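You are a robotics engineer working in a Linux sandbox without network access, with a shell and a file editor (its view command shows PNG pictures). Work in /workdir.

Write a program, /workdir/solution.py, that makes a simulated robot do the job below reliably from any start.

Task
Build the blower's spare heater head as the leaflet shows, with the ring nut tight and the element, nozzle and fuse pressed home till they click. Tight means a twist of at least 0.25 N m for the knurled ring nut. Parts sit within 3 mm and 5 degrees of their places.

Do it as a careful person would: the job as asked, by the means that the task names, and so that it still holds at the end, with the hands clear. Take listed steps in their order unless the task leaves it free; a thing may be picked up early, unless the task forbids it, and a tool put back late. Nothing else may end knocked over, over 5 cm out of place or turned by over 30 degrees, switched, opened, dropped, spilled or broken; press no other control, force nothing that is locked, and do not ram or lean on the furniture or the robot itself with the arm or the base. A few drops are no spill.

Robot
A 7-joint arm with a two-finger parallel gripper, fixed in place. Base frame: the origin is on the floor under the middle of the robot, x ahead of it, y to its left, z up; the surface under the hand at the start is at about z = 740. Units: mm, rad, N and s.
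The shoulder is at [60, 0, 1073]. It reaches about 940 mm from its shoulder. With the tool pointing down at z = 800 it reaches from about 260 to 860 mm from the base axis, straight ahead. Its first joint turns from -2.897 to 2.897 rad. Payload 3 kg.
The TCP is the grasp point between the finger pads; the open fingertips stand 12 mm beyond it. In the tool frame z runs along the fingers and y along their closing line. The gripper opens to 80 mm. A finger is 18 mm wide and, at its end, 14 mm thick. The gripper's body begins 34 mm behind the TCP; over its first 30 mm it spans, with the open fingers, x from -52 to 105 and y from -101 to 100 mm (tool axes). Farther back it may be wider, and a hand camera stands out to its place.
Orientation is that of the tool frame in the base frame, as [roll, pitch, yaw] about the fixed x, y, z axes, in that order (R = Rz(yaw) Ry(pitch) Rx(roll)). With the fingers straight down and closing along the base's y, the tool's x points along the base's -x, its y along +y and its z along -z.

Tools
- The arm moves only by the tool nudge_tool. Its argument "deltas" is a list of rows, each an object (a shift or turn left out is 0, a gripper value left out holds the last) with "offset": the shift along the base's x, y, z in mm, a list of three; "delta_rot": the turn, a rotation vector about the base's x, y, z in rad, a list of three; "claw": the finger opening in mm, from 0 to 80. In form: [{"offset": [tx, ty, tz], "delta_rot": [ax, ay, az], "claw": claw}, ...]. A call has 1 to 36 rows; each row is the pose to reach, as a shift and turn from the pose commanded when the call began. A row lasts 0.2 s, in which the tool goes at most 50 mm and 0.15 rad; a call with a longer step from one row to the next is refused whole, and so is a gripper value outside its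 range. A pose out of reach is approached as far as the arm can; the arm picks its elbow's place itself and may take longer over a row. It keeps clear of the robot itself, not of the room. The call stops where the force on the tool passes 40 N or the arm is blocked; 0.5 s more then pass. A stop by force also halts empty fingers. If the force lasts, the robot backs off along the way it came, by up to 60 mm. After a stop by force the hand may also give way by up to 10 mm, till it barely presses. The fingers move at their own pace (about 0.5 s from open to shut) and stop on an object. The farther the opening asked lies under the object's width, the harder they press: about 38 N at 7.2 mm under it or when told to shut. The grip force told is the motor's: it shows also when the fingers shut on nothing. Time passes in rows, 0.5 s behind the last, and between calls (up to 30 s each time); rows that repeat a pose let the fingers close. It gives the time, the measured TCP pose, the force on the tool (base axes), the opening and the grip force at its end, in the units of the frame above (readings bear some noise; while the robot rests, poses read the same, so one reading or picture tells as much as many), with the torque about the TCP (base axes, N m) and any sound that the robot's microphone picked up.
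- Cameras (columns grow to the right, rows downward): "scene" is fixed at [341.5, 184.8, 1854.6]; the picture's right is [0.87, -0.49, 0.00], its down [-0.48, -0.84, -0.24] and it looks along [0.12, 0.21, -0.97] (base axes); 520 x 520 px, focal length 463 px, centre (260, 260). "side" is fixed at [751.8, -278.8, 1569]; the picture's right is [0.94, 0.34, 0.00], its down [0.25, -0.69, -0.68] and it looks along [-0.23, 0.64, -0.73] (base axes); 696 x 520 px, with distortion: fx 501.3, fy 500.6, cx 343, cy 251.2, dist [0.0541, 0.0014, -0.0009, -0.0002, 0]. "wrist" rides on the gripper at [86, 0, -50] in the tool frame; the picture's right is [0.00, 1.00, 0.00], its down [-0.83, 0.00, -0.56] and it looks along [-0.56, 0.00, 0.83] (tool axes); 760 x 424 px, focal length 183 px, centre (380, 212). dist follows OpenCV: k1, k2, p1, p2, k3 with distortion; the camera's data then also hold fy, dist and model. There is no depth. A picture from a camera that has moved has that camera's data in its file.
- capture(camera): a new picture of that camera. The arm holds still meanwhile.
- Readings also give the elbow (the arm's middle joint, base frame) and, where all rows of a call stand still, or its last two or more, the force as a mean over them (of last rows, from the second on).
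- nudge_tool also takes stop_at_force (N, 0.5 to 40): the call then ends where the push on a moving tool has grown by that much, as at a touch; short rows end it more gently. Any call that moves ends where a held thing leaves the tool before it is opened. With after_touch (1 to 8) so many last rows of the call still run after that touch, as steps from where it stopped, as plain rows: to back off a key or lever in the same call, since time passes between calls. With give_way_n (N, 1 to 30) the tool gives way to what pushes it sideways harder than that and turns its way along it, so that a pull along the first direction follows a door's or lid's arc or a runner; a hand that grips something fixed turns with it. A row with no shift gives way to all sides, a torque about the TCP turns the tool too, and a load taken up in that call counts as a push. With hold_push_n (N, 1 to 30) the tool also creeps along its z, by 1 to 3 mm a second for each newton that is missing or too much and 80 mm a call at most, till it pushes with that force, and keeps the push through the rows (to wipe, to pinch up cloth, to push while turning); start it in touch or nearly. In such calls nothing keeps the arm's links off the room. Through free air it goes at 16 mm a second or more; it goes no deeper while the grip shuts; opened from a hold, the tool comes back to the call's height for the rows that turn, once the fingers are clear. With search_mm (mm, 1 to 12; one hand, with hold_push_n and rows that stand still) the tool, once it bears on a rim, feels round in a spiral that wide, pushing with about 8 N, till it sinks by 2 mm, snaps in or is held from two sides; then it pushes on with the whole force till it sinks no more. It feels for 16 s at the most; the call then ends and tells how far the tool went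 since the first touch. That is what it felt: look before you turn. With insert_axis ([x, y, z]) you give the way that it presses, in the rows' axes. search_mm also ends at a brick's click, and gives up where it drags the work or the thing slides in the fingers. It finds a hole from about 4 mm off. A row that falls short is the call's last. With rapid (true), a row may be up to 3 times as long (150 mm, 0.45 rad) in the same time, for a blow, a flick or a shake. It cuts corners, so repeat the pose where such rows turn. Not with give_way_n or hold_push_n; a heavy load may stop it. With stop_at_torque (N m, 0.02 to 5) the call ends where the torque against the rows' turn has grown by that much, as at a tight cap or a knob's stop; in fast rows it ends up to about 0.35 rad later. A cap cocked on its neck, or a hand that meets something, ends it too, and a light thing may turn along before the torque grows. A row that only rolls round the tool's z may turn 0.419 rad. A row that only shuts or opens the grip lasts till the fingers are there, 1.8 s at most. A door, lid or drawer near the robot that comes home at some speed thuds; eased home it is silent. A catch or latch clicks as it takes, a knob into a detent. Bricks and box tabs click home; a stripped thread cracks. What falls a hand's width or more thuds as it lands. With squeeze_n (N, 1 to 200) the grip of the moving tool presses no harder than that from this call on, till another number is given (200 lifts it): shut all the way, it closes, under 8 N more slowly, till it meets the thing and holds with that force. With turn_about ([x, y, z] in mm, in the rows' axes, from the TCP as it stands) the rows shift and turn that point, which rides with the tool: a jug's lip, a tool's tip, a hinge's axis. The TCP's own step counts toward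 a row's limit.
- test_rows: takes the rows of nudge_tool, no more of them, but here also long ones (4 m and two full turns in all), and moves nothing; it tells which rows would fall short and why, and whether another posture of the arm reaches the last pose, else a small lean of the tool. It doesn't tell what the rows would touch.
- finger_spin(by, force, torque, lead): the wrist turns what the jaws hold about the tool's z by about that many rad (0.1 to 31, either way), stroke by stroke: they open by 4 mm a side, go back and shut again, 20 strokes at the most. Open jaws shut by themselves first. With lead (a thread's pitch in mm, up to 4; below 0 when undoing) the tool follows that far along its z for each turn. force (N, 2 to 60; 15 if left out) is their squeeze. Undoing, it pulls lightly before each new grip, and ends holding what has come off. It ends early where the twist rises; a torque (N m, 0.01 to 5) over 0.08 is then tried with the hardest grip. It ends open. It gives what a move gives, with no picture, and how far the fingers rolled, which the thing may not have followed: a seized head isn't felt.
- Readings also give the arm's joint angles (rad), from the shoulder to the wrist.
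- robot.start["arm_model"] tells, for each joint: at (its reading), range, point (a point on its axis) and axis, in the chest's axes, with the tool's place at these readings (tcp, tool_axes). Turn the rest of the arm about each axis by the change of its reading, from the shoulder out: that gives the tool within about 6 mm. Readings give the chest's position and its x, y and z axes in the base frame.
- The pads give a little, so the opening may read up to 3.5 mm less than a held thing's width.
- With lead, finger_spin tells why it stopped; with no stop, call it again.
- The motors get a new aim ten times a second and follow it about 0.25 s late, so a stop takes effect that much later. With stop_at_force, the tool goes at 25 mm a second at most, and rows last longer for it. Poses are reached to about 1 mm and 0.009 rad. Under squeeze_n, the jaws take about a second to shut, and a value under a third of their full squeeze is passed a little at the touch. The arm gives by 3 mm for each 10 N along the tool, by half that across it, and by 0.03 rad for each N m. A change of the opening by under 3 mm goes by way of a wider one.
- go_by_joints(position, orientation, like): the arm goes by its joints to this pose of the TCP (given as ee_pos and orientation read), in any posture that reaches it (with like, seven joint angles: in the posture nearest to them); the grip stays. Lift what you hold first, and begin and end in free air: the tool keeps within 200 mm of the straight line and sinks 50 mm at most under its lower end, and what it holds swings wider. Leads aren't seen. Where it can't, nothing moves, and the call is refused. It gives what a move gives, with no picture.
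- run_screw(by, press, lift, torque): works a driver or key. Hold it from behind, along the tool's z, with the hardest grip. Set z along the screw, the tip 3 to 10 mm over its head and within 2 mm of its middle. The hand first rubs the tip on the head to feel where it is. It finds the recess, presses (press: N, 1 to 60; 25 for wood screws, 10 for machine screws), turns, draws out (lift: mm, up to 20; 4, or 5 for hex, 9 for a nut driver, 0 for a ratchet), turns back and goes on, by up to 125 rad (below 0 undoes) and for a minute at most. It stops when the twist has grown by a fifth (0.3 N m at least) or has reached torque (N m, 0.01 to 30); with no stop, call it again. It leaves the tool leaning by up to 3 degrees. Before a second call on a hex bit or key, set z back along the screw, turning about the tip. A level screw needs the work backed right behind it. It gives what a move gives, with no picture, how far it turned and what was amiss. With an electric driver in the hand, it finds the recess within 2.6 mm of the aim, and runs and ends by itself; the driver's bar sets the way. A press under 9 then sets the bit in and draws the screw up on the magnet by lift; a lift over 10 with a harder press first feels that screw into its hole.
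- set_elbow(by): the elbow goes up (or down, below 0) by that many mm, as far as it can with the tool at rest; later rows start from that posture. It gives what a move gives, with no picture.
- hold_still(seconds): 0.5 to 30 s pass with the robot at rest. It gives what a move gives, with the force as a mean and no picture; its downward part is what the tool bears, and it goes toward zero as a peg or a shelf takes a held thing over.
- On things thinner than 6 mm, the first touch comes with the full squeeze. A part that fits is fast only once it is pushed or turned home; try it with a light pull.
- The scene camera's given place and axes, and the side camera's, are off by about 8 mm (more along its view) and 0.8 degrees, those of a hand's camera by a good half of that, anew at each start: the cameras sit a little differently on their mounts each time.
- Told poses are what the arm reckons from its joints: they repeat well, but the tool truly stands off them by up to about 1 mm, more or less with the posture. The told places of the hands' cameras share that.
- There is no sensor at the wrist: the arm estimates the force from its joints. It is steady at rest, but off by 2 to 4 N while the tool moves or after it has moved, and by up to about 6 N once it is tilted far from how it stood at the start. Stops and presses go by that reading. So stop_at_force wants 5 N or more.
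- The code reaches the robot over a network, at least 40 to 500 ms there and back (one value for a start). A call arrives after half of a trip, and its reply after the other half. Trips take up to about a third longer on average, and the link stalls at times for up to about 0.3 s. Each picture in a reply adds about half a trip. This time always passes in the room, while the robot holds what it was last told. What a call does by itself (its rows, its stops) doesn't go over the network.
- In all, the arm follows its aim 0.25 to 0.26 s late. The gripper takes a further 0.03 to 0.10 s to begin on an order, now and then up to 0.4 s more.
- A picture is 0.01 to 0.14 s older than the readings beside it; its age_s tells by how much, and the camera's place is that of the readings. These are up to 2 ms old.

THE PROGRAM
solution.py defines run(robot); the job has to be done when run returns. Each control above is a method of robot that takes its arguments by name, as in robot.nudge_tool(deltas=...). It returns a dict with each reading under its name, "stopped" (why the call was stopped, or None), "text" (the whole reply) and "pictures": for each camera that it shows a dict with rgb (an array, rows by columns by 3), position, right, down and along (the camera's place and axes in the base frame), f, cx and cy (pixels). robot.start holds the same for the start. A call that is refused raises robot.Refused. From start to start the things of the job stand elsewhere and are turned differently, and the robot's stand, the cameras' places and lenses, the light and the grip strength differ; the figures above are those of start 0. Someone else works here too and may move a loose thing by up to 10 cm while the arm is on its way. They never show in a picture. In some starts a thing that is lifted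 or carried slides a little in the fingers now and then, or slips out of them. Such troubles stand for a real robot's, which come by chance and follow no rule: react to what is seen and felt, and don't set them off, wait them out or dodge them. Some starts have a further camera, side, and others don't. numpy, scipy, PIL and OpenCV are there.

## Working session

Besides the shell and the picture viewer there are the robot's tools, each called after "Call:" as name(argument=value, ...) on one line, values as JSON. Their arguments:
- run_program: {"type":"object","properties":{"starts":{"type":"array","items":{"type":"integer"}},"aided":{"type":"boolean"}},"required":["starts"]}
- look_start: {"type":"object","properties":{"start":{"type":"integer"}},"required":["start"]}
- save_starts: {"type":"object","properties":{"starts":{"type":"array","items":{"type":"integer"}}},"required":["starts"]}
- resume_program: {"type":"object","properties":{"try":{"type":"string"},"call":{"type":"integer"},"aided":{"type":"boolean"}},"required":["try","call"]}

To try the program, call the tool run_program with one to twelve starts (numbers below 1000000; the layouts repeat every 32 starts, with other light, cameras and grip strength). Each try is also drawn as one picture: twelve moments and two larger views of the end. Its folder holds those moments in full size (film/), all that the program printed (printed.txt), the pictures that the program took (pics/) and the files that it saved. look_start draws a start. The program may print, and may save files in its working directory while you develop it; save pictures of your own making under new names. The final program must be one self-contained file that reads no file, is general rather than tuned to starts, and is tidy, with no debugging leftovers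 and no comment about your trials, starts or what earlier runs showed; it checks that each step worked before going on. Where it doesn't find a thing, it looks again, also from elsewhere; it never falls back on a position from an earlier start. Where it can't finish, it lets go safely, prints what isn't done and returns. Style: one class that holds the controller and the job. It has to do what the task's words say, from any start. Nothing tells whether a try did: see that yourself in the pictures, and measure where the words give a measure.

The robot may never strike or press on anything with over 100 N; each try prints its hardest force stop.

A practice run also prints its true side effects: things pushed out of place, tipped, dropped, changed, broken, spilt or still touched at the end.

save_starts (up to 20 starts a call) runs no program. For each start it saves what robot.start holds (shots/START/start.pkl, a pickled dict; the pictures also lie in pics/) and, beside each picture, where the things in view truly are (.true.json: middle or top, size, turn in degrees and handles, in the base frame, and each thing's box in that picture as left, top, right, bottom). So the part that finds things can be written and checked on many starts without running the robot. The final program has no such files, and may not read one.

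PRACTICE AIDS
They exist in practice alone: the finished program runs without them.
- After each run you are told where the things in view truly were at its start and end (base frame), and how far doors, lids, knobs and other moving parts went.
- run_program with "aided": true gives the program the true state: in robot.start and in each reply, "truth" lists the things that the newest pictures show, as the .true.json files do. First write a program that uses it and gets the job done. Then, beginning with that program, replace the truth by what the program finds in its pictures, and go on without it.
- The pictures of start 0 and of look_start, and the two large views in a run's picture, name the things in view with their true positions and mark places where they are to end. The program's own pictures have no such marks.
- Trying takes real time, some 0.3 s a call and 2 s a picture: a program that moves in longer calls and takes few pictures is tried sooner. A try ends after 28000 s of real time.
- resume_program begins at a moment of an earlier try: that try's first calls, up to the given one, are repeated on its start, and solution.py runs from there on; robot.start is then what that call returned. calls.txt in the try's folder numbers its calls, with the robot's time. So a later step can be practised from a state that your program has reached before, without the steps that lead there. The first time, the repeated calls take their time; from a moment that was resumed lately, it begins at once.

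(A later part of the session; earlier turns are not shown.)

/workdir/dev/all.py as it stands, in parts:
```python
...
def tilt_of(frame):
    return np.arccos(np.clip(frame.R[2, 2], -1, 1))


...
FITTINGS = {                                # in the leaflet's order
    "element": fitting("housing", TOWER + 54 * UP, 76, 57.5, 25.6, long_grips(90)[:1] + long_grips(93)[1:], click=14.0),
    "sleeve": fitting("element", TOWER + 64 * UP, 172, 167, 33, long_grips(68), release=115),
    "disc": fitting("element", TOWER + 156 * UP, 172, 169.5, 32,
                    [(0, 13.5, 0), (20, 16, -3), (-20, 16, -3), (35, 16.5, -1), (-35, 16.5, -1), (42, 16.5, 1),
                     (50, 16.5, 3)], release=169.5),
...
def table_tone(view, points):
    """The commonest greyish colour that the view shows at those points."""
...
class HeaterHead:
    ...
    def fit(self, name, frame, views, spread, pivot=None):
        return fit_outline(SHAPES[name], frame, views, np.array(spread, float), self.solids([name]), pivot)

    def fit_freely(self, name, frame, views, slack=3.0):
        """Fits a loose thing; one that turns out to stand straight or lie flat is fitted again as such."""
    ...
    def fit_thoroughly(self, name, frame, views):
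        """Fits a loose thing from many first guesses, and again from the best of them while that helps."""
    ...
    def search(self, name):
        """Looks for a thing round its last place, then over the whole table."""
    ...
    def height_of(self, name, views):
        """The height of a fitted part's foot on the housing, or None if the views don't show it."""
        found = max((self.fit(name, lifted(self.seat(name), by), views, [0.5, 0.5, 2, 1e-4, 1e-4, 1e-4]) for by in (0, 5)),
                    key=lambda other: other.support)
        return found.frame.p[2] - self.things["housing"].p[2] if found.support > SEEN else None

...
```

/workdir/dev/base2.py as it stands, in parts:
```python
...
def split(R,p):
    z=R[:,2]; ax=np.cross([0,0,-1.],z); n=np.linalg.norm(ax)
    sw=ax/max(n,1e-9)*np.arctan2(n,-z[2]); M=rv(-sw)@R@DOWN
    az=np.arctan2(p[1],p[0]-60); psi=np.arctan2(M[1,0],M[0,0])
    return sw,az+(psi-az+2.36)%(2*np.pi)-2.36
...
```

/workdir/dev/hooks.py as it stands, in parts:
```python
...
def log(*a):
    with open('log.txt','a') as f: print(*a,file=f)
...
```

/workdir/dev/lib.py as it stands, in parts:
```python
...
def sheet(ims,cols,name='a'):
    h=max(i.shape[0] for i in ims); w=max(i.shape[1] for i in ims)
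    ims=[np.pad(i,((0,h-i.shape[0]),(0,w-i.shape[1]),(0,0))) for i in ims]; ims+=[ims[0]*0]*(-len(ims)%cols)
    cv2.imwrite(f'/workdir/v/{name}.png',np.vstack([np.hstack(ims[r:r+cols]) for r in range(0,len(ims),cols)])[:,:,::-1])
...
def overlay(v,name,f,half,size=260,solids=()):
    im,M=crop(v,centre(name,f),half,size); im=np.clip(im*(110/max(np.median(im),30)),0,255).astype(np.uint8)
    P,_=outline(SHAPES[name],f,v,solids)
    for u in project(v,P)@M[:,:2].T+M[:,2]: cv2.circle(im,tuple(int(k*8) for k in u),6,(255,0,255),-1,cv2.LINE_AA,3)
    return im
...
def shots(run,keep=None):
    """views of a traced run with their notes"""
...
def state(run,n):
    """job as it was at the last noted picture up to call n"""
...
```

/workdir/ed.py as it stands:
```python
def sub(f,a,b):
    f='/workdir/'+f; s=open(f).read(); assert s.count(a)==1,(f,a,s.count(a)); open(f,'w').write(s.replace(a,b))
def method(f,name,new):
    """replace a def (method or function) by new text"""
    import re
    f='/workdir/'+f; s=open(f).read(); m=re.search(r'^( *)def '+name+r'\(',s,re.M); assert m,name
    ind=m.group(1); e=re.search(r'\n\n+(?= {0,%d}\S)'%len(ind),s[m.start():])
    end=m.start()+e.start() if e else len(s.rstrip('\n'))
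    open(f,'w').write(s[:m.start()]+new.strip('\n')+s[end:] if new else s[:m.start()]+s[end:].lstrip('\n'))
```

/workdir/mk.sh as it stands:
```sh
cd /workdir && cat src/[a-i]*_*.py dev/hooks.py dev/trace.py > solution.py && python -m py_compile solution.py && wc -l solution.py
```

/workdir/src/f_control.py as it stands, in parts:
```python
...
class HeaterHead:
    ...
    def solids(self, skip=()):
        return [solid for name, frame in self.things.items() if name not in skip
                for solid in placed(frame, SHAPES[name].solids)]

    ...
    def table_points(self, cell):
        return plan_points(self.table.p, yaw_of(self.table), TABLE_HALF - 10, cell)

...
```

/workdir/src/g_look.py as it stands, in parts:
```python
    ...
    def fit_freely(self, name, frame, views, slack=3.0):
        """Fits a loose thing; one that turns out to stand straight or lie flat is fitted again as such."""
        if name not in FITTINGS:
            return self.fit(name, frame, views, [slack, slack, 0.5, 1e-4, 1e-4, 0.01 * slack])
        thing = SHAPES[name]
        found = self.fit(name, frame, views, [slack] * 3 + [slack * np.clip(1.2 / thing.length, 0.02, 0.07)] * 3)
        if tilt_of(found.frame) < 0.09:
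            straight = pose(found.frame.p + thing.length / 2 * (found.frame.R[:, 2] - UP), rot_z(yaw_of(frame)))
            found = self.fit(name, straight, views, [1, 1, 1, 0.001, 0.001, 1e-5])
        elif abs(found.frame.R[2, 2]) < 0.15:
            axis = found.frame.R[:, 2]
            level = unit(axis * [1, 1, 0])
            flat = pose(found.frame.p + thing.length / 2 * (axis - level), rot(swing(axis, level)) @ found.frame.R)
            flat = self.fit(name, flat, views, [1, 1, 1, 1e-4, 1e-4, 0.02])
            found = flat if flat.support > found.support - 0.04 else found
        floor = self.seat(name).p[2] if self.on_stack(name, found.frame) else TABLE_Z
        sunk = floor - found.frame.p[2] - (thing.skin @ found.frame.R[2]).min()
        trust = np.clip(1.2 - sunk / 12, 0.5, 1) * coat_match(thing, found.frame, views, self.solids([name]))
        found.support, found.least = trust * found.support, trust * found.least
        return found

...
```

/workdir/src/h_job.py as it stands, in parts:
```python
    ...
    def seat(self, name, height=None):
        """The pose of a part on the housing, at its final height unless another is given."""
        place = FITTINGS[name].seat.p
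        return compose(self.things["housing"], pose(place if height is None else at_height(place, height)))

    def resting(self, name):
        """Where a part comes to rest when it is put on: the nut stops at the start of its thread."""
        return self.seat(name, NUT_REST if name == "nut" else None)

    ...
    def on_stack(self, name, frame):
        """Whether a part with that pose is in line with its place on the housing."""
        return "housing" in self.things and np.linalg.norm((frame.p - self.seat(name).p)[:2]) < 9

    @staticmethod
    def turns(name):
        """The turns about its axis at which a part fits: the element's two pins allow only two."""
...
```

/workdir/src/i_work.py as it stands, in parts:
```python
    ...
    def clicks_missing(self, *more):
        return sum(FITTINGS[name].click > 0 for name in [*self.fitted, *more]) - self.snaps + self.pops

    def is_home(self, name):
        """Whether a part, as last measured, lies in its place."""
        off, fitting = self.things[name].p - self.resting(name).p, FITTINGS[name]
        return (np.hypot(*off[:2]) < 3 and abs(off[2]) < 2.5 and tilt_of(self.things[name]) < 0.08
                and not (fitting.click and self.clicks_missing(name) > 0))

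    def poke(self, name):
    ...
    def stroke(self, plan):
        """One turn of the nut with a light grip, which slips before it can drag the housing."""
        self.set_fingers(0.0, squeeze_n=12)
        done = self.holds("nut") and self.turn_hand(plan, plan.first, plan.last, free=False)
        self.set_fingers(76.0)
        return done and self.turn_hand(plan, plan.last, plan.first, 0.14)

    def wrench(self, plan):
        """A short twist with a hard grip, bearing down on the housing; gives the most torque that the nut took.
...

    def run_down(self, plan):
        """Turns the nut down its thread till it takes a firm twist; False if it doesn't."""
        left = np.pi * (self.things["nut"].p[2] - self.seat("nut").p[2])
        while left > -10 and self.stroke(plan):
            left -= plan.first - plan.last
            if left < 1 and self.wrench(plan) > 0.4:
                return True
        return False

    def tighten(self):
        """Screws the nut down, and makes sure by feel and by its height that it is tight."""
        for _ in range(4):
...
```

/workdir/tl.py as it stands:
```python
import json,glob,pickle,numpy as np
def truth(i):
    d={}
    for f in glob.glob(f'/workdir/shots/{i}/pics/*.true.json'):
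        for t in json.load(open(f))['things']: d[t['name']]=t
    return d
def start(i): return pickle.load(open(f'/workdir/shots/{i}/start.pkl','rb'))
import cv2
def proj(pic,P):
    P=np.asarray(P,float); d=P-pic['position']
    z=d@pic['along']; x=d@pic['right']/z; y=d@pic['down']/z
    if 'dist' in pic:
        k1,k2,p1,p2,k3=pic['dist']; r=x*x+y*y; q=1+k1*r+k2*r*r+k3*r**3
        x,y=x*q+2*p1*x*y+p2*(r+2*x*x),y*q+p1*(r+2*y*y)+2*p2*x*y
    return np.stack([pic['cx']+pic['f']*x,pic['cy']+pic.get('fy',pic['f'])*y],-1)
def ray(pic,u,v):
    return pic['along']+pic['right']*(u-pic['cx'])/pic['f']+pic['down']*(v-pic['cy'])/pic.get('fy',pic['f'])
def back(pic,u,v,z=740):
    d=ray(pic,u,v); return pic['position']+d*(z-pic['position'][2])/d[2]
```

Call:
run_program(starts=[64,65,66,67,68,69,70,71,72,73,74,75])

```text
start 64: the program ran to its end; ended at 730 s after 398 calls; force stops 0; side effects: none; picture: runs/033_start64/film.png
truly, at the start (base frame, mm): heater housing middle [380.0, 400.0, 778.0], turned 171.0 degrees; mica sleeve middle [521.0, 562.0, 785.0], turned -46.0 degrees; diffuser disc middle [225.0, 752.0, 746.0], turned 144.0 degrees; ribbed guard middle [828.0, 168.0, 809.0], turned 18.0 degrees; heating element middle [371.0, 623.0, 810.0], turned -45.0 degrees; knurled ring nut middle [575.0, 199.0, 750.0], turned -120.0 degrees; copper nozzle middle [535.0, 344.0, 766.0], turned -54.0 degrees; thermal fuse middle [815.0, 72.0, 769.0], turned -15.0 degrees; element board middle [304.0, 626.0, 757.0], turned -45.0 degrees
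truly, at the end (base frame, mm): heater housing middle [379.0, 401.0, 778.0], turned 169.0 degrees; mica sleeve middle [396.0, 408.0, 849.0], turned -42.0 degrees; diffuser disc middle [396.0, 407.0, 902.0], turned 135.0 degrees; ribbed guard middle [396.0, 408.0, 876.0], turned 22.0 degrees; heating element middle [396.0, 408.0, 853.0], turned -11.0 degrees; knurled ring nut middle [396.0, 408.0, 814.0], turned -136.0 degrees; copper nozzle middle [396.0, 408.0, 947.0], turned -50.0 degrees; thermal fuse middle [335.0, 419.0, 791.0], turned -12.0 degrees; element board middle [304.0, 626.0, 757.0], turned -45.0 degrees
The heater head is built.
729 s

start 65: the program ran to its end; ended at 894 s after 414 calls; force stops 0; side effects: none; picture: runs/033_start65/film.png
truly, at the start (base frame, mm): heater housing middle [549.0, 154.0, 778.0], turned -178.0 degrees; mica sleeve middle [551.0, 264.0, 785.0], turned -81.0 degrees; diffuser disc middle [533.0, 483.0, 755.0], turned 172.0 degrees; ribbed guard middle [508.0, -103.0, 800.0], turned -165.0 degrees; heating element middle [624.0, 360.0, 810.0], turned -82.0 degrees; knurled ring nut middle [589.0, -41.0, 750.0], turned 79.0 degrees; copper nozzle middle [469.0, -295.0, 766.0], turned -73.0 degrees; thermal fuse middle [474.0, 18.0, 760.0], turned -76.0 degrees
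truly, at the end (base frame, mm): heater housing middle [548.0, 155.0, 778.0], turned -179.0 degrees; mica sleeve middle [563.0, 166.0, 849.0], turned -79.0 degrees; diffuser disc middle [563.0, 165.0, 902.0], turned 154.0 degrees; ribbed guard middle [562.0, 166.0, 876.0], turned -163.0 degrees; heating element middle [562.0, 166.0, 853.0], turned -179.0 degrees; knurled ring nut middle [562.0, 166.0, 814.0], turned 61.0 degrees; copper nozzle middle [562.0, 166.0, 947.0], turned -70.0 degrees; thermal fuse middle [500.0, 164.0, 791.0], turned -76.0 degrees; element board middle [572.0, 403.0, 757.0], turned -82.0 degrees
The heater head is built.
893 s

start 66: the program ran to its end; ended at 896 s after 441 calls; force stops 0; side effects: none; picture: runs/033_start66/film.png
truly, at the start (base frame, mm): heater housing middle [601.0, 425.0, 778.0], turned 44.0 degrees; mica sleeve middle [244.0, 744.0, 794.0], turned -92.0 degrees; diffuser disc middle [302.0, 566.0, 755.0], turned -159.0 degrees; ribbed guard middle [648.0, 314.0, 769.0], turned -134.0 degrees; heating element middle [385.0, 671.0, 810.0], turned -57.0 degrees; knurled ring nut middle [593.0, 233.0, 750.0], turned -159.0 degrees; copper nozzle middle [491.0, 288.0, 766.0], turned 127.0 degrees; thermal fuse middle [643.0, 95.0, 760.0], turned -113.0 degrees; guard board middle [762.0, 155.0, 755.0], turned -45.0 degrees
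truly, at the end (base frame, mm): heater housing middle [566.0, 395.0, 778.0], turned 40.0 degrees; diffuser disc middle [560.0, 379.0, 902.0], turned -166.0 degrees; ribbed guard middle [560.0, 379.0, 876.0], turned -90.0 degrees; heating element middle [560.0, 378.0, 853.0], turned -140.0 degrees; knurled ring nut middle [560.0, 378.0, 814.0], turned -162.0 degrees; copper nozzle middle [560.0, 379.0, 947.0], turned 136.0 degrees; thermal fuse middle [608.0, 418.0, 791.0], turned -116.0 degrees; guard board middle [762.0, 155.0, 755.0], turned -45.0 degrees; element board middle [320.0, 688.0, 757.0], turned -57.0 degrees
The heater head is built.
896 s

start 67: the program ran to its end; ended at 814 s after 387 calls; force stops 0; side effects: none; picture: runs/033_start67/film.png
truly, at the start (base frame, mm): heater housing middle [425.0, 434.0, 778.0], turned -31.0 degrees; mica sleeve middle [138.0, 779.0, 785.0], turned 60.0 degrees; diffuser disc middle [287.0, 526.0, 746.0], turned -123.0 degrees; ribbed guard middle [710.0, 514.0, 800.0], turned 15.0 degrees; heating element middle [377.0, 715.0, 810.0], turned -58.0 degrees; knurled ring nut middle [605.0, 265.0, 756.0], turned 47.0 degrees; copper nozzle middle [732.0, 180.0, 775.0], turned 168.0 degrees; thermal fuse middle [659.0, 431.0, 760.0], turned -60.0 degrees; element board middle [313.0, 734.0, 757.0], turned -58.0 degrees
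truly, at the end (base frame, mm): heater housing middle [425.0, 433.0, 778.0], turned -31.0 degrees; mica sleeve middle [407.0, 432.0, 849.0], turned 58.0 degrees; diffuser disc middle [407.0, 432.0, 902.0], turned -124.0 degrees; ribbed guard middle [407.0, 432.0, 876.0], turned 14.0 degrees; heating element middle [407.0, 433.0, 853.0], turned -31.0 degrees; knurled ring nut middle [407.0, 433.0, 814.0], turned 26.0 degrees; copper nozzle middle [407.0, 433.0, 948.0], turned 164.0 degrees; thermal fuse middle [460.0, 400.0, 791.0], turned -60.0 degrees; guard board middle [742.0, 245.0, 755.0], turned -45.0 degrees; element board middle [313.0, 734.0, 757.0], turned -58.0 degrees
The heater head is built.
813 s

start 68: the program ran to its end; ended at 760 s after 413 calls; force stops 0; side effects: none; picture: runs/033_start68/film.png
truly, at the start (base frame, mm): heater housing middle [527.0, -7.0, 778.0], turned 3.0 degrees; mica sleeve middle [553.0, 380.0, 794.0], turned -139.0 degrees; diffuser disc middle [738.0, 274.0, 746.0], turned 29.0 degrees; ribbed guard middle [678.0, -373.0, 809.0], turned -150.0 degrees; heating element middle [647.0, 257.0, 810.0], turned -87.0 degrees; knurled ring nut middle [677.0, -464.0, 759.0], turned 168.0 degrees; copper nozzle middle [698.0, -86.0, 766.0], turned -57.0 degrees; thermal fuse middle [486.0, -473.0, 760.0], turned -128.0 degrees; guard board middle [633.0, -378.0, 755.0], turned -94.0 degrees
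truly, at the end (base frame, mm): heater housing middle [527.0, -7.0, 778.0], turned 2.0 degrees; mica sleeve middle [512.0, -18.0, 849.0], turned -135.0 degrees; diffuser disc middle [513.0, -18.0, 902.0], turned 29.0 degrees; ribbed guard middle [513.0, -18.0, 876.0], turned -148.0 degrees; heating element middle [513.0, -18.0, 853.0], turned -178.0 degrees; knurled ring nut middle [513.0, -18.0, 814.0], turned 149.0 degrees; copper nozzle middle [513.0, -17.0, 947.0], turned -56.0 degrees; thermal fuse middle [575.0, -15.0, 791.0], turned -125.0 degrees; element board middle [599.0, 305.0, 757.0], turned -87.0 degrees
The heater head is built.
760 s

start 69: the program ran to its end; ended at 1025 s after 524 calls; force stops 0; side effects: none; picture: runs/033_start69/film.png
truly, at the start (base frame, mm): heater housing middle [307.0, 437.0, 778.0], turned 21.0 degrees; mica sleeve middle [124.0, 747.0, 794.0], turned 20.0 degrees; diffuser disc middle [443.0, 574.0, 746.0], turned -73.0 degrees; ribbed guard middle [551.0, 353.0, 800.0], turned 30.0 degrees; heating element middle [276.0, 752.0, 810.0], turned -13.0 degrees; knurled ring nut middle [824.0, 237.0, 755.0], turned 33.0 degrees; copper nozzle middle [750.0, 316.0, 772.0], turned 160.0 degrees; thermal fuse middle [418.0, 301.0, 760.0], turned 147.0 degrees; guard board middle [672.0, 244.0, 755.0], turned -41.0 degrees
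truly, at the end (base frame, mm): heater housing middle [308.0, 436.0, 778.0], turned 17.0 degrees; diffuser disc middle [296.0, 422.0, 902.0], turned -72.0 degrees; ribbed guard middle [297.0, 423.0, 876.0], turned 31.0 degrees; heating element middle [297.0, 423.0, 853.0], turned 17.0 degrees; knurled ring nut middle [297.0, 423.0, 814.0], turned 16.0 degrees; copper nozzle middle [297.0, 423.0, 947.0], turned 148.0 degrees; thermal fuse middle [356.0, 440.0, 791.0], turned 147.0 degrees; element board middle [217.0, 720.0, 757.0], turned -13.0 degrees
The heater head is built.
1024 s

start 70: the program ran to its end; ended at 799 s after 407 calls; force stops 0; side effects: none; picture: runs/033_start70/film.png
truly, at the start (base frame, mm): heater housing middle [604.0, 127.0, 778.0], turned -154.0 degrees; mica sleeve middle [569.0, 361.0, 785.0], turned 40.0 degrees; diffuser disc middle [529.0, 278.0, 746.0], turned -109.0 degrees; ribbed guard middle [791.0, 61.0, 800.0], turned -137.0 degrees; heating element middle [675.0, 450.0, 810.0], turned -99.0 degrees; knurled ring nut middle [605.0, -183.0, 759.0], turned -111.0 degrees; copper nozzle middle [803.0, -196.0, 766.0], turned -134.0 degrees; thermal fuse middle [684.0, 10.0, 760.0], turned -106.0 degrees
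truly, at the end (base frame, mm): heater housing middle [603.0, 128.0, 778.0], turned -155.0 degrees; mica sleeve middle [612.0, 143.0, 849.0], turned 37.0 degrees; diffuser disc middle [612.0, 144.0, 902.0], turned -111.0 degrees; ribbed guard middle [612.0, 143.0, 876.0], turned -142.0 degrees; heating element middle [612.0, 144.0, 853.0], turned -155.0 degrees; knurled ring nut middle [612.0, 144.0, 814.0], turned -127.0 degrees; copper nozzle middle [612.0, 144.0, 948.0], turned -138.0 degrees; thermal fuse middle [556.0, 118.0, 791.0], turned -140.0 degrees; guard board middle [598.0, -152.0, 755.0], turned -90.0 degrees
The heater head is built.
799 s

start 71: the program ran to its end; ended at 785 s after 390 calls; force stops 0; side effects: none; picture: runs/033_start71/film.png
truly, at the start (base frame, mm): heater housing middle [639.0, -158.0, 778.0], turned -6.0 degrees; mica sleeve middle [456.0, 209.0, 757.0], turned 117.0 degrees; diffuser disc middle [565.0, 252.0, 755.0], turned -16.0 degrees; ribbed guard middle [687.0, -453.0, 809.0], turned 140.0 degrees; heating element middle [676.0, 205.0, 810.0], turned -61.0 degrees; knurled ring nut middle [484.0, -357.0, 750.0], turned -113.0 degrees; copper nozzle middle [581.0, -600.0, 775.0], turned 146.0 degrees; thermal fuse middle [764.0, -201.0, 760.0], turned -168.0 degrees; element board middle [612.0, 227.0, 757.0], turned -61.0 degrees
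truly, at the end (base frame, mm): heater housing middle [639.0, -158.0, 778.0], turned -6.0 degrees; mica sleeve middle [623.0, -166.0, 849.0], turned 128.0 degrees; diffuser disc middle [623.0, -166.0, 902.0], turned -20.0 degrees; ribbed guard middle [623.0, -166.0, 876.0], turned 149.0 degrees; heating element middle [623.0, -167.0, 853.0], turned -6.0 degrees; knurled ring nut middle [623.0, -167.0, 814.0], turned -111.0 degrees; copper nozzle middle [623.0, -166.0, 947.0], turned 140.0 degrees; thermal fuse middle [685.0, -173.0, 791.0], turned -130.0 degrees; guard board middle [603.0, -528.0, 755.0], turned -88.0 degrees; element board middle [612.0, 227.0, 757.0], turned -61.0 degrees; heater leaflet middle [915.0, 32.0, 873.0], turned -85.0 degrees
The heater head is built.
785 s

start 72: the program ran to its end; ended at 530 s after 294 calls; force stops 0; side effects: none; picture: runs/033_start72/film.png
truly, at the start (base frame, mm): heater housing middle [668.0, -2.0, 778.0], turned -126.0 degrees; mica sleeve middle [479.0, 282.0, 785.0], turned -99.0 degrees; diffuser disc middle [448.0, 216.0, 746.0], turned -123.0 degrees; ribbed guard middle [479.0, -198.0, 800.0], turned 18.0 degrees; heating element middle [665.0, 187.0, 810.0], turned -98.0 degrees; knurled ring nut middle [452.0, -512.0, 750.0], turned 72.0 degrees; copper nozzle middle [772.0, -270.0, 766.0], turned -80.0 degrees; thermal fuse middle [682.0, -169.0, 760.0], turned 24.0 degrees; guard board middle [598.0, -402.0, 755.0], turned -90.0 degrees
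truly, at the end (base frame, mm): heater housing middle [674.0, -15.0, 778.0], turned -119.0 degrees; mica sleeve middle [715.0, -171.0, 762.0], turned 75.0 degrees; diffuser disc middle [931.0, -56.0, 756.0], turned -137.0 degrees; ribbed guard middle [716.0, -172.0, 764.0], turned -105.0 degrees; heating element middle [771.0, -174.0, 757.0], turned 83.0 degrees; knurled ring nut middle [654.0, -169.0, 769.0], turned 98.0 degrees; copper nozzle middle [772.0, -270.0, 766.0], turned -80.0 degrees; thermal fuse middle [676.0, -209.0, 748.0], turned -8.0 degrees; heater leaflet middle [929.0, 195.0, 873.0], turned -90.0 degrees; element board middle [627.0, 242.0, 757.0], turned -98.0 degrees
Stopped because a part has come loose and can't be pressed home again. Not done: nut, nozzle, fuse, tightening, last check.
530 s

start 73: the program ran to its end; ended at 836 s after 451 calls; force stops 0; side effects: none; picture: runs/033_start73/film.png
truly, at the start (base frame, mm): heater housing middle [542.0, 527.0, 778.0], turned 85.0 degrees; mica sleeve middle [392.0, 713.0, 785.0], turned 146.0 degrees; diffuser disc middle [346.0, 465.0, 746.0], turned -43.0 degrees; ribbed guard middle [531.0, 319.0, 800.0], turned 127.0 degrees; heating element middle [282.0, 647.0, 810.0], turned -42.0 degrees; knurled ring nut middle [830.0, 167.0, 759.0], turned 112.0 degrees; copper nozzle middle [702.0, 365.0, 766.0], turned 175.0 degrees; thermal fuse middle [453.0, 337.0, 760.0], turned -117.0 degrees; element board middle [215.0, 647.0, 757.0], turned -42.0 degrees
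truly, at the end (base frame, mm): heater housing middle [489.0, 467.0, 778.0], turned 59.0 degrees; mica sleeve middle [489.0, 449.0, 849.0], turned 146.0 degrees; diffuser disc middle [490.0, 450.0, 902.0], turned -41.0 degrees; ribbed guard middle [490.0, 449.0, 876.0], turned 127.0 degrees; heating element middle [490.0, 449.0, 853.0], turned -121.0 degrees; knurled ring nut middle [490.0, 449.0, 814.0], turned 97.0 degrees; copper nozzle middle [491.0, 449.0, 948.0], turned 179.0 degrees; thermal fuse middle [522.0, 502.0, 791.0], turned -178.0 degrees; element board middle [215.0, 647.0, 757.0], turned -42.0 degrees; guard board middle [742.0, 174.0, 755.0], turned -45.0 degrees
The heater head is built.
836 s

start 74: the program ran to its end; ended at 770 s after 401 calls; force stops 0; side effects: none; picture: runs/033_start74/film.png
truly, at the start (base frame, mm): heater housing middle [568.0, -18.0, 778.0], turned -99.0 degrees; mica sleeve middle [648.0, 432.0, 785.0], turned -140.0 degrees; diffuser disc middle [691.0, -99.0, 746.0], turned -127.0 degrees; ribbed guard middle [500.0, -191.0, 800.0], turned -78.0 degrees; heating element middle [646.0, 171.0, 810.0], turned -117.0 degrees; knurled ring nut middle [354.0, -366.0, 750.0], turned 174.0 degrees; copper nozzle middle [648.0, -178.0, 766.0], turned 24.0 degrees; thermal fuse middle [639.0, -554.0, 760.0], turned 177.0 degrees; guard board middle [615.0, -399.0, 755.0], turned -85.0 degrees
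truly, at the end (base frame, mm): heater housing middle [567.0, -16.0, 778.0], turned -101.0 degrees; mica sleeve middle [560.0, 0.0, 849.0], turned -151.0 degrees; diffuser disc middle [560.0, 1.0, 902.0], turned -119.0 degrees; ribbed guard middle [560.0, 1.0, 876.0], turned -64.0 degrees; heating element middle [560.0, 0.0, 853.0], turned -101.0 degrees; knurled ring nut middle [560.0, 0.0, 814.0], turned 165.0 degrees; copper nozzle middle [560.0, 1.0, 947.0], turned 27.0 degrees; thermal fuse middle [548.0, -61.0, 791.0], turned 59.0 degrees; element board middle [629.0, 236.0, 757.0], turned -117.0 degrees; heater leaflet middle [919.0, 157.0, 873.0], turned -94.0 degrees
The heater head is built.
769 s

start 75: the program ran to its end; ended at 871 s after 402 calls; force stops 0; side effects: none; picture: runs/033_start75/film.png
truly, at the start (base frame, mm): heater housing middle [597.0, -67.0, 778.0], turned 128.0 degrees; mica sleeve middle [700.0, 111.0, 785.0], turned 6.0 degrees; diffuser disc middle [454.0, -4.0, 746.0], turned 16.0 degrees; ribbed guard middle [421.0, -267.0, 800.0], turned 6.0 degrees; heating element middle [605.0, 257.0, 810.0], turned -65.0 degrees; knurled ring nut middle [508.0, -447.0, 757.0], turned -31.0 degrees; copper nozzle middle [595.0, -249.0, 766.0], turned 106.0 degrees; thermal fuse middle [478.0, -209.0, 760.0], turned 174.0 degrees; element board middle [543.0, 284.0, 757.0], turned -65.0 degrees
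truly, at the end (base frame, mm): heater housing middle [596.0, -67.0, 778.0], turned 127.0 degrees; mica sleeve middle [612.0, -73.0, 849.0], turned 0.0 degrees; diffuser disc middle [613.0, -73.0, 902.0], turned 12.0 degrees; ribbed guard middle [613.0, -73.0, 876.0], turned 13.0 degrees; heating element middle [613.0, -73.0, 853.0], turned -53.0 degrees; knurled ring nut middle [613.0, -73.0, 814.0], turned -41.0 degrees; copper nozzle middle [613.0, -73.0, 947.0], turned 114.0 degrees; thermal fuse middle [576.0, -24.0, 791.0], turned 167.0 degrees; element board middle [543.0, 284.0, 757.0], turned -65.0 degrees; guard board middle [616.0, -416.0, 755.0], turned -97.0 degrees
The heater head is built.
871 s
```

```bash
cd /workdir; ./lg 033_start72 '.' 150 300 | cut -c1-190 | head -90
```

```text
 152 256.9 measure_grip None w42.8 [-0.21 0.01 93.83] ax-0.03 -> [-0.01 -0.01 93.82] ax-0.10 near 0.46/119 best 0.46 n1 guard [668. 15.5 1004.6] y9.3 t0.2
 152 256.9 confirm True housing [667.6 -2.4 778.4] y-125.6 t0.0 d[-0.3 0.41 0.] sup 0.53/197
 152 256.9 confirm False sleeve [668.2 15.6 849.9] y-125.6 t0.0 d[0. 0. 0.] sup 0.32/48
 158 268.1 inspect housing [668.2 -2.5 778.3] y-125.7 t0.0 sup 0.44
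 161 273.2 measure_grip None w42.8 [-0.01 -0.01 93.82] ax-0.10 -> [-0.22 0.01 93.8] ax0.01 near 0.43/119 best 0.43 n1 guard [668.9 15.4 1004.2] y54.5 t0.0
 161 273.2 confirm True housing [667.4 -3. 778.3] y-125.7 t0.0 d[-0.82 -0.51 0.] sup 0.51/192
 161 273.2 confirm False sleeve [668. 15. 849.8] y-125.7 t0.0 d[0. 0. 0.] sup 0.27/49
 161 273.2 line_up [668.02 15.02 740.27] q[-0.13 0.21 0.17 1.88 -0.04 1.05 -1.42]
 172 292.3 feed True
 180 306.9 confirm True housing [667.3 -2.8 778.3] y-125.6 t0.0 d[-0.06 0.18 0.] sup 0.50/161
 180 306.9 confirm True guard [667.9 14.9 876.8] y-125.7 t0.0 d[-0.15 -0.16 0.01] sup 0.50/211
 180 306.9 insert guard True c1
 185 318.6 swing_joints True q[-0.91 0.73 -0.01 1.7 0. 0.71 0.1]
 187 319.6 inspect nut [451.6 -511.6 751.] y-0.0 t0.0 sup 0.58
 190 329.8 confirm True nut [451.9 -511.5 751.] y-0.0 t0.0 d[0.29 0.09 -0.01] sup 0.52/117
 196 339.3 measure_grip None w55.9 [-11.83 0. 13.84] ax49.79 -> [-11.94 0. 13.77] ax49.84 near 0.65/105 best 0.65 n4 nut [451.7 -510.9 810.8] y0.0 t0.3
 196 339.3 take nut True c0.1 w55.9 q[-0.65 0.68 -0.12 1.87 -1.21 0.84 -0.82]
 198 346.0 swing_joints True q[0.22 0.69 0. 1.32 -0.55 1.81 -0.67]
 200 347.0 measure_grip None w55.6 [-11.94 0. 13.77] ax49.84 -> [-12.06 0.01 13.49] ax49.98 near 0.45/103 best 0.45 n4 nut [668.3 15.2 979.1] y-5.5 t0.2
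 200 347.0 confirm True housing [668.5 -2.4 778.3] y-125.6 t0.0 d[1.11 0.4 -0.] sup 0.51/55
 200 347.0 confirm True guard [668.6 15.1 876.8] y-125.6 t0.0 d[-0.51 -0.53 -0.] sup 0.69/116
 200 347.0 line_up [668.56 15.07 740.27] q[0.22 0.69 0. 1.32 -0.55 1.81 -0.67]
 217 376.4 feed True
 222 381.8 confirm True housing [668.2 -3. 778.3] y-125.6 t0.0 d[-0.29 -0.61 0.] sup 0.55/151
 222 381.8 confirm None nut [669.1 15.6 820.6] y-125.6 t0.0 d[0. 0. 0.] sup 0.00/0
 222 381.8 insert nut False c1
 227 395.3 swing_joints True q[0.01 0.34 0.03 1.96 0.27 0.95 -2.16]
 229 396.3 inspect nut [669.1 15.8 822.6] y-126.0 t18.7 sup 0.45
 229 396.3 plan_grasp nut None
 229 396.3 plan_handling nut [-10.52 0. 18.53] ax50.00 c8.7
 232 412.9 confirm True nut [668.5 15.3 822.6] y-126.0 t18.7 d[-0.58 -0.49 0.] sup 0.46/30
 >> 236 423.9 ['heard: pop' 'stopped in row 6: the held thing left the tool; the commanded pose is now the measured one']
 239 426.2 note_loss nut at [665.5 23.1 858.]
 239 426.2 take nut False c8.7 w69.9 q[0.38 0.53 -0.16 2.05 -1.35 0.91 -1.08]
 253 459.2 swing_joints True q[-0.04 0.28 0.06 1.96 -0.02 0.9 -2.69]
 255 460.3 search nut [654.2 -169. 767.9] y156.1 t92.8
 260 481.7 swing_joints True q[-0.27 0.64 -0.01 1.82 0.01 0.68 0.1]
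 262 482.7 inspect nut [655.5 -168.8 768.6] y129.5 t91.5 sup 0.55
 265 494.0 confirm True housing [673.5 -15.8 778.3] y-119.3 t0.0 d[-0. 0.16 0.] sup 0.52/159
 276 507.2 press False z 919.0 foot None c0
 277 509.7 poke element c0
 280 511.9 confirm True housing [673.4 -15.7 778.3] y-119.3 t0.0 d[-0.14 0.05 0.01] sup 0.49/167
 291 525.0 press False z 919.1 foot None c0
 292 527.6 poke element c0
END ['element' 'sleeve' 'disc' 'guard']
```

View /workdir/runs/033_start72/film.png

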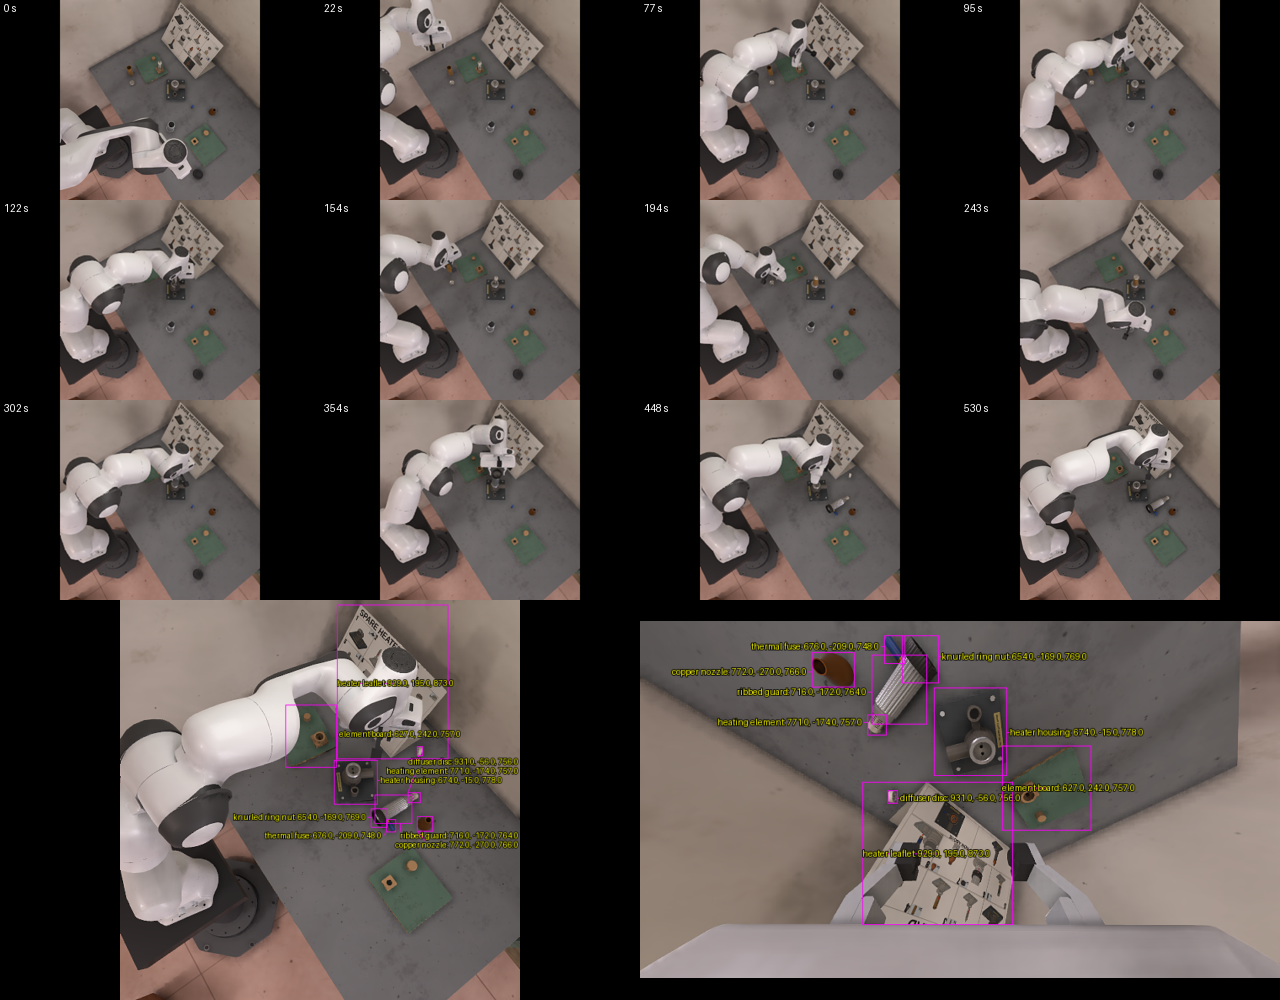

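```bash
cd /workdir && cat > dev/t51.py <<'E'
exec(open('/workdir/dev/lib.py').read())
job=state('033_start72',222)
V=shots('033_start72',lambda S,i: 222<=S[i]['n']<=232)
print([v.n for v in V])
for v in V: v.tone=table_tone(v,job.table_points(20.)) if False else table_tone(v,job.table_points(20.))
job.things['nut']=job.resting('nut'); W=V[1:3]
a=job.fit_freely('nut',job.things['nut'],W); b=job.fit_thoroughly('nut',job.things['nut'],W)
c=job.fit('nut',job.resting('nut'),W,[.5,.5,2,1e-4,1e-4,1e-4])
for f in a,b,c: print(f.frame.p-job.resting('nut').p,np.degrees(tilt_of(f.frame)),f.support,f.least,f.count)
print(job.height_of('nut',W))
ims=[]
for f in b,c:
    ims+=[overlay(v,'nut',f.frame,60,330,job.solids(['nut'])) for v in V[1:4]]
sheet(ims,3)
E
OMP_NUM_THREADS=1 python dev/t51.py
```

```text
[222, 225, 229, 232]
[0.6  0.81 1.32] 0.0013174501987982118 0.4266594133106178 0.414515009620457 135
[-1.47 -2.16  2.84] 18.83120949697819 0.4616939717643764 0.45827892563529987 125
[0.1  0.31 1.43] 0.0004926155563302228 0.42968596484476346 0.41765611829340704 150
67.42443640309386
```

View /workdir/v/a.png

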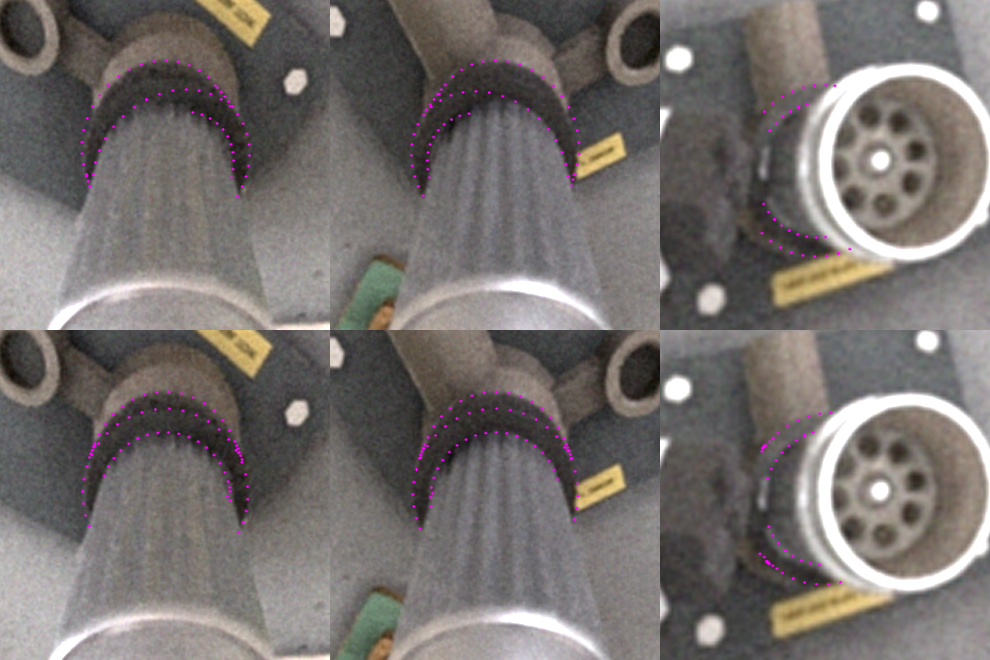

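```bash
cd /workdir && for r in runs/03[0-3]_*; do python - $r <<'E'
import sys,re
L=open(sys.argv[1]+'/log.txt').read().split('\n'); out=[]
for i,l in enumerate(L):
    m=re.search(r'insert (\w+) False',l)
    if m and 'feed True' in ' '.join(L[max(0,i-5):i]):
        nxt=next((x for x in L[i:i+12] if 'inspect' in x),'')
        k=re.search(r'inspect (\w+) \[.*\s([\d.]+)\s*\] y\S+ (t\S+) sup (\S+)',nxt)
        out.append(' '.join(k.groups()) if k else m.group(1)+'?')
    m=re.search(r'height_of (\w+) (\S+)',l)
    if m: out.append(m.group(1)[:2]+'='+m.group(2))
    m=re.search(r'wrench (\S+)',l)
    if m and float(m.group(1))>.2: out.append('W'+m.group(1))
print(sys.argv[1][5:],' | '.join(out))
E
done
```

```text
030_start32 
030_start35 
030_start37 
030_start39 
030_start41 
030_start42 
031_start34 nut 821.6 t0.0 0.57 | W0.50 | nu=64.0 | nu=63.4 | no=None | fu=30.5
031_start36 
031_start38 nut 820.7 t0.0 0.50 | W0.31 | W0.70 | nu=64.4 | fuse? | fuse? | nu=63.9 | no=180.8 | fu=30.1
031_start40 W0.60 | nu=64.4 | nu=63.6 | no=180.2 | fu=30.2
031_start43 
031_start44 nut 820.6 t0.0 0.42 | W0.29 | W0.36 | W0.35 | W0.30 | nu=63.9 | W0.66 | nu=63.8 | nu=63.5 | no=181.0 | fu=30.5
031_start45 
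031_start55 
031_start58 housing 778.4 t0.0 0.53 | element 753.4 t90.0 0.60 | W0.47 | nu=63.8 | nu=63.5 | no=None | fu=30.1
031_start62 
032_start33 nut 820.4 t0.0 0.54 | W0.60 | nu=64.3 | nu=64.0 | no=181.1 | fu=30.3
032_start36 nut 820.6 t0.0 0.52 | W0.66 | nu=64.0 | nu=63.6 | no=180.9 | fu=30.0
032_start43 nut 819.3 t0.0 0.51 | W0.33 | W0.57 | nu=64.2 | nu=63.5 | no=180.1 | fu=30.1
032_start45 nut 820.5 t0.0 0.47 | W0.49 | nu=64.0 | nozzle? | nu=64.0 | no=None | fu=31.2
032_start46 nut 820.7 t0.0 0.55 | W0.31 | W0.48 | nu=63.3 | nu=64.1 | no=181.0 | fu=31.1
032_start47 
032_start48 nut 821.4 t0.0 0.53 | W0.37 | W0.75 | nu=63.9 | nu=63.8 | no=180.5 | fu=31.5
032_start50 nut 821.4 t0.0 0.50 | W0.24 | W0.36 | W0.65 | nu=64.2 | nu=63.7 | no=None | fu=30.1
032_start52 
032_start53 nut 820.6 t0.0 0.51 | W0.66 | nu=64.0 | nu=63.9 | no=181.2 | fu=30.7
032_start55 nut 821. t0.0 0.50 | W0.50 | nu=64.0 | nu=64.1 | no=180.7 | fu=31.3
032_start62 
033_start64 nut 821.3 t0.0 0.46 | W0.61 | nu=63.6 | nu=63.2 | no=180.4 | fu=30.5
033_start65 nut 819.3 t0.0 0.51 | W0.74 | nu=64.5 | nu=63.7 | no=180.4 | fu=29.7
033_start66 nut 821.4 t0.0 0.50 | W0.70 | nu=64.1 | nu=63.6 | no=None | fu=31.1
033_start67 nut 820.9 t0.0 0.54 | W0.53 | nu=64.0 | nu=63.6 | no=None | fu=30.4
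033_start68 nut 823.5 t0.0 0.55 | W0.65 | nu=64.2 | nu=64.5 | no=180.4 | fu=30.0
033_start69 nut 820. t0.0 0.54 | W0.57 | nu=63.5 | nu=64.1 | no=180.6 | fu=30.5
033_start70 nut 820.7 t0.0 0.60 | W0.54 | nu=64.3 | nu=63.7 | no=180.5 | fu=30.5
033_start71 nut 820.8 t0.0 0.50 | W0.40 | nu=63.5 | nu=63.6 | no=None | fu=None
033_start72 nut 822.6 t18.7 0.45
033_start73 nut 819.9 t0.0 0.56 | W0.24 | W0.40 | nu=63.9 | nu=63.8 | no=None | fu=None
033_start74 nut 820.3 t0.0 0.47 | W0.30 | W0.63 | nu=64.3 | nu=63.4 | no=180.8 | fu=30.8
033_start75 nut 821.4 t0.0 0.49 | W0.69 | nu=64.1 | nu=63.4 | no=180.1 | fu=29.7
```

```bash
cd /workdir && for r in runs/03[2-3]_*; do echo $r $(grep -o 'wrench .*' $r/log.txt | cut -d' ' -f2 | tr '\n' ' '); done; ./lg 033_start68 '.' 215 275 | cut -c1-170 | grep -v 'stroke T' | head -40; grep -l crack runs/*/log.txt
```

```text
runs/032_start33 0.17 0.60
runs/032_start36 0.66
runs/032_start43 0.33 0.57
runs/032_start45 0.49
runs/032_start46 0.31 0.48
runs/032_start47
runs/032_start48 0.37 0.75
runs/032_start50 0.13 0.24 0.11 0.14 0.36 0.65
runs/032_start52
runs/032_start53 0.07 0.66
runs/032_start55 0.50
runs/032_start62
runs/033_start64 -0.55 0.61
runs/033_start65 0.14 0.74
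runs/033_start66 0.00 0.70
runs/033_start67 0.53
runs/033_start68 0.65
runs/033_start69 0.06 0.06 0.07 0.57
runs/033_start70 0.02 0.08 0.54
runs/033_start71 0.40
runs/033_start72
runs/033_start73 0.24 0.40
runs/033_start74 0.30 0.63
runs/033_start75 -0.13 0.69
 216 380.9 feed True
 221 386.6 confirm True housing [528.5 -6.6 778.3] y2.7 t0.0 d[0.68 0.37 -0.] sup 0.66/151
 221 386.6 confirm None nut [513.3 -17.6 820.6] y2.7 t0.0 d[0. 0. 0.] sup 0.56/15
 221 386.6 insert nut False c1
 227 400.4 inspect nut [512.9 -17.8 823.5] y2.7 t0.0 sup 0.55
 227 400.4 plan_grasp nut None
 235 430.0 swing_joints True q[-0.02 -0.14 -0.01 2.49 -0.01 0.79 -2.68]
 237 431.1 search nut [512.8 -17.7 822.3] y2.7 t0.0
 243 449.0 inspect nut [512.9 -17.5 821.1] y1.1 t0.0 sup 0.55
 243 449.0 plan_strokes 0 5.67 4.20
 246 460.8 confirm None housing [528.5 -6.6 778.3] y2.7 t0.0 d[0. 0. 0.] sup 0.60/33
 246 460.8 confirm True guard [512.8 -18.1 876.8] y2.7 t0.0 d[-1.14 -0.87 -0.01] sup 0.70/156
 249 467.8 confirm None housing [527.3 -7.4 778.3] y2.7 t0.0 d[0. 0. 0.] sup 0.58/14
 249 467.8 confirm True guard [513. -18.2 876.8] y2.7 t0.0 d[0.23 -0.08 0.01] sup 0.57/67
END ['element' 'sleeve' 'disc' 'guard' 'nut' 'tightening' 'nozzle' 'fuse' 'last check']
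```

```bash
cd /workdir && for r in runs/033_*; do echo "== $r"; ./lg ${r#runs/} '>>|search|take \w+ False|insert \w+ False|set_down|loss|poke|FAILED|None$|find_pins|shove|handling|slide_h|confirm False' | grep -v 'measure_grip\|heard: snap\|insert nut False\|height_of' | cut -c1-150 | head -24; done
```

```text
== runs/033_start64
== runs/033_start65
 119 258.0 search disc [541.2 424.1 755.1] y-1.5 t0.0
== runs/033_start66
 36 93.0 slide_housing [562.04 395.49 740.46] got housing [565. 395.9 778.7] y44.0 t0.1
 164 317.0 search guard [624.9 270.5 763.3] y68.4 t90.0
== runs/033_start67
== runs/033_start68
 >> 160 283.2 ["stopped in row 3: F
 227 400.4 plan_grasp nut None
 237 431.1 search nut [512.8 -17.7 822.3] y2.7 t0.0
== runs/033_start69
 92 180.6 search nozzle [749.9 316.2 770.7] y-2.2 t18.9
 >> 226 420.6 ["stopped in row 4: F
 >> 228 423.7 ["stopped in row 6: F
 >> 230 427.1 ["stopped in row 6: F
 >> 232 430.3 ["stopped in row 6: F
 >> 282 541.7 ['out of reach approached as far as the arm can: row 1 (row 1: joint 6 at its end (1 is at the shoulder); short by 3.0 mm and 0.017 rad)
 519 1014.2 travel FAILED [268.35 317.85 836.43] gap 313.9 q[0.87 0.03 0.17 2.18 -0.58 0.64 -1.99]
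== runs/033_start70
== runs/033_start71
== runs/033_start72
 152 256.9 confirm False sleeve [668.2 15.6 849.9] y-125.6 t0.0 d[0. 0. 0.] sup 0.32/48
 161 273.2 confirm False sleeve [668. 15. 849.8] y-125.7 t0.0 d[0. 0. 0.] sup 0.27/49
 229 396.3 plan_grasp nut None
 229 396.3 plan_handling nut [-10.52 0. 18.53] ax50.00 c8.7
 >> 236 423.9 ['heard: pop' 'stopped in row 6: the held thing left the tool; the commanded pose is now the measured one']
 239 426.2 note_loss nut at [665.5 23.1 858.]
 239 426.2 take nut False c8.7 w69.9 q[0.38 0.53 -0.16 2.05 -1.35 0.91 -1.08]
 255 460.3 search nut [654.2 -169. 767.9] y156.1 t92.8
 277 509.7 poke element c0
 292 527.6 poke element c0
== runs/033_start73
 35 87.6 slide_housing [507.7 491.22 740.25] got housing [512.2 491.9 778.8] y84.3 t0.2
 52 123.3 slide_housing [480.98 461.52 739.98] got housing [484.9 462.4 778.3] y73.1 t0.3
 >> 194 355.7 ['heard: pop']
 215 389.2 poke element c1
== runs/033_start74
 398 759.7 travel FAILED [442.28 -32.38 839.72] gap 309.8 q[-0.2 0.03 0.16 2.18 -0.59 0.64 -1.97]
== runs/033_start75
```

```bash
cd /workdir && cat > /tmp/e2.py <<'E'
from ed import *
sub('src/g_look.py','''        if tilt_of(found.frame) < 0.09:
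            straight =''','''        if tilt_of(found.frame) < (0.8 if self.threaded(name, found.frame) else 0.09):
            straight =''')
sub('src/h_job.py','''    @staticmethod
    def turns(name):''','''    def threaded(self, name, frame):
        """Whether a part with that pose is so far down on its place that it can't lean."""
        return self.on_stack(name, frame) and frame.p[2] < self.seat(name, FITTINGS[name].mouth - 10).p[2]

    @staticmethod
    def turns(name):''')
method('src/i_work.py','is_home','''    def is_home(self, name):
        """Whether a part, as last measured, has gone down into its place and, if it clicks, was heard to."""
        frame = self.things[name]
        return (self.on_stack(name, frame) and abs(frame.p[2] - self.resting(name).p[2]) < 5 and tilt_of(frame) < 0.08
                and not (FITTINGS[name].click and self.clicks_missing(name) > 0))
''')
method('src/i_work.py','run_down','''    def run_down(self, plan):
        """Turns the nut down its thread till it takes a firm twist twice running; False if it doesn't."""
        left, torques = np.pi * (self.things["nut"].p[2] - self.seat("nut").p[2]), [0.0]
        while left > -10 and self.stroke(plan):
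            left -= plan.first - plan.last
            if left < 1:
                torques.append(self.wrench(plan))
                if min(torques[-2:]) > 0.3 and max(torques[-2:]) > 0.4:
                    return True
        return False
''')
E
python /tmp/e2.py; sed -i 's/^sheet.*//' dev/t51.py; OMP_NUM_THREADS=1 python dev/t51.py; grep -n "def is_home" -A8 src/i_work.py; sh mk.sh; rm -rf runs/02[2-8]_* ; du -sh runs; ls runs | cut -d_ -f1 | uniq | tr '\n' ' '
```

```text
[222, 225, 229, 232]
[0.6  0.81 1.32] 0.0013174501987982118 0.4266594133106178 0.414515009620457 135
[ 0.62  0.93 -0.26] 0.0016794213749794598 0.4427834393200005 0.442669657725793 134
[0.1  0.31 1.43] 0.0004926155563302228 0.42968596484476346 0.41765611829340704 150
67.42443640309386
226:    def is_home(self, name):
227-        """Whether a part, as last measured, has gone down into its place and, if it clicks, was heard to."""
228-        frame = self.things[name]
229-        return (self.on_stack(name, frame) and abs(frame.p[2] - self.resting(name).p[2]) < 5 and tilt_of(frame) < 0.08
230-                and not (FITTINGS[name].click and self.clicks_missing(name) > 0))
231-
232-    def poke(self, name):
233-        """Presses a fitted part home again with a fingertip."""
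234-        top, options = self.seat(name).p + SHAPES[name].length * UP, []
2134 solution.py
4.8G	runs
003 004 005 006 007 008 009 010 011 012 013 014 015 016 017 018 019 020 030 031 032 033 
```

```bash
cd /workdir; du -sh runs/* | sort -h | tail -3
```

```text
185M	runs/032_start62
231M	runs/031_start43
237M	runs/031_start58
```

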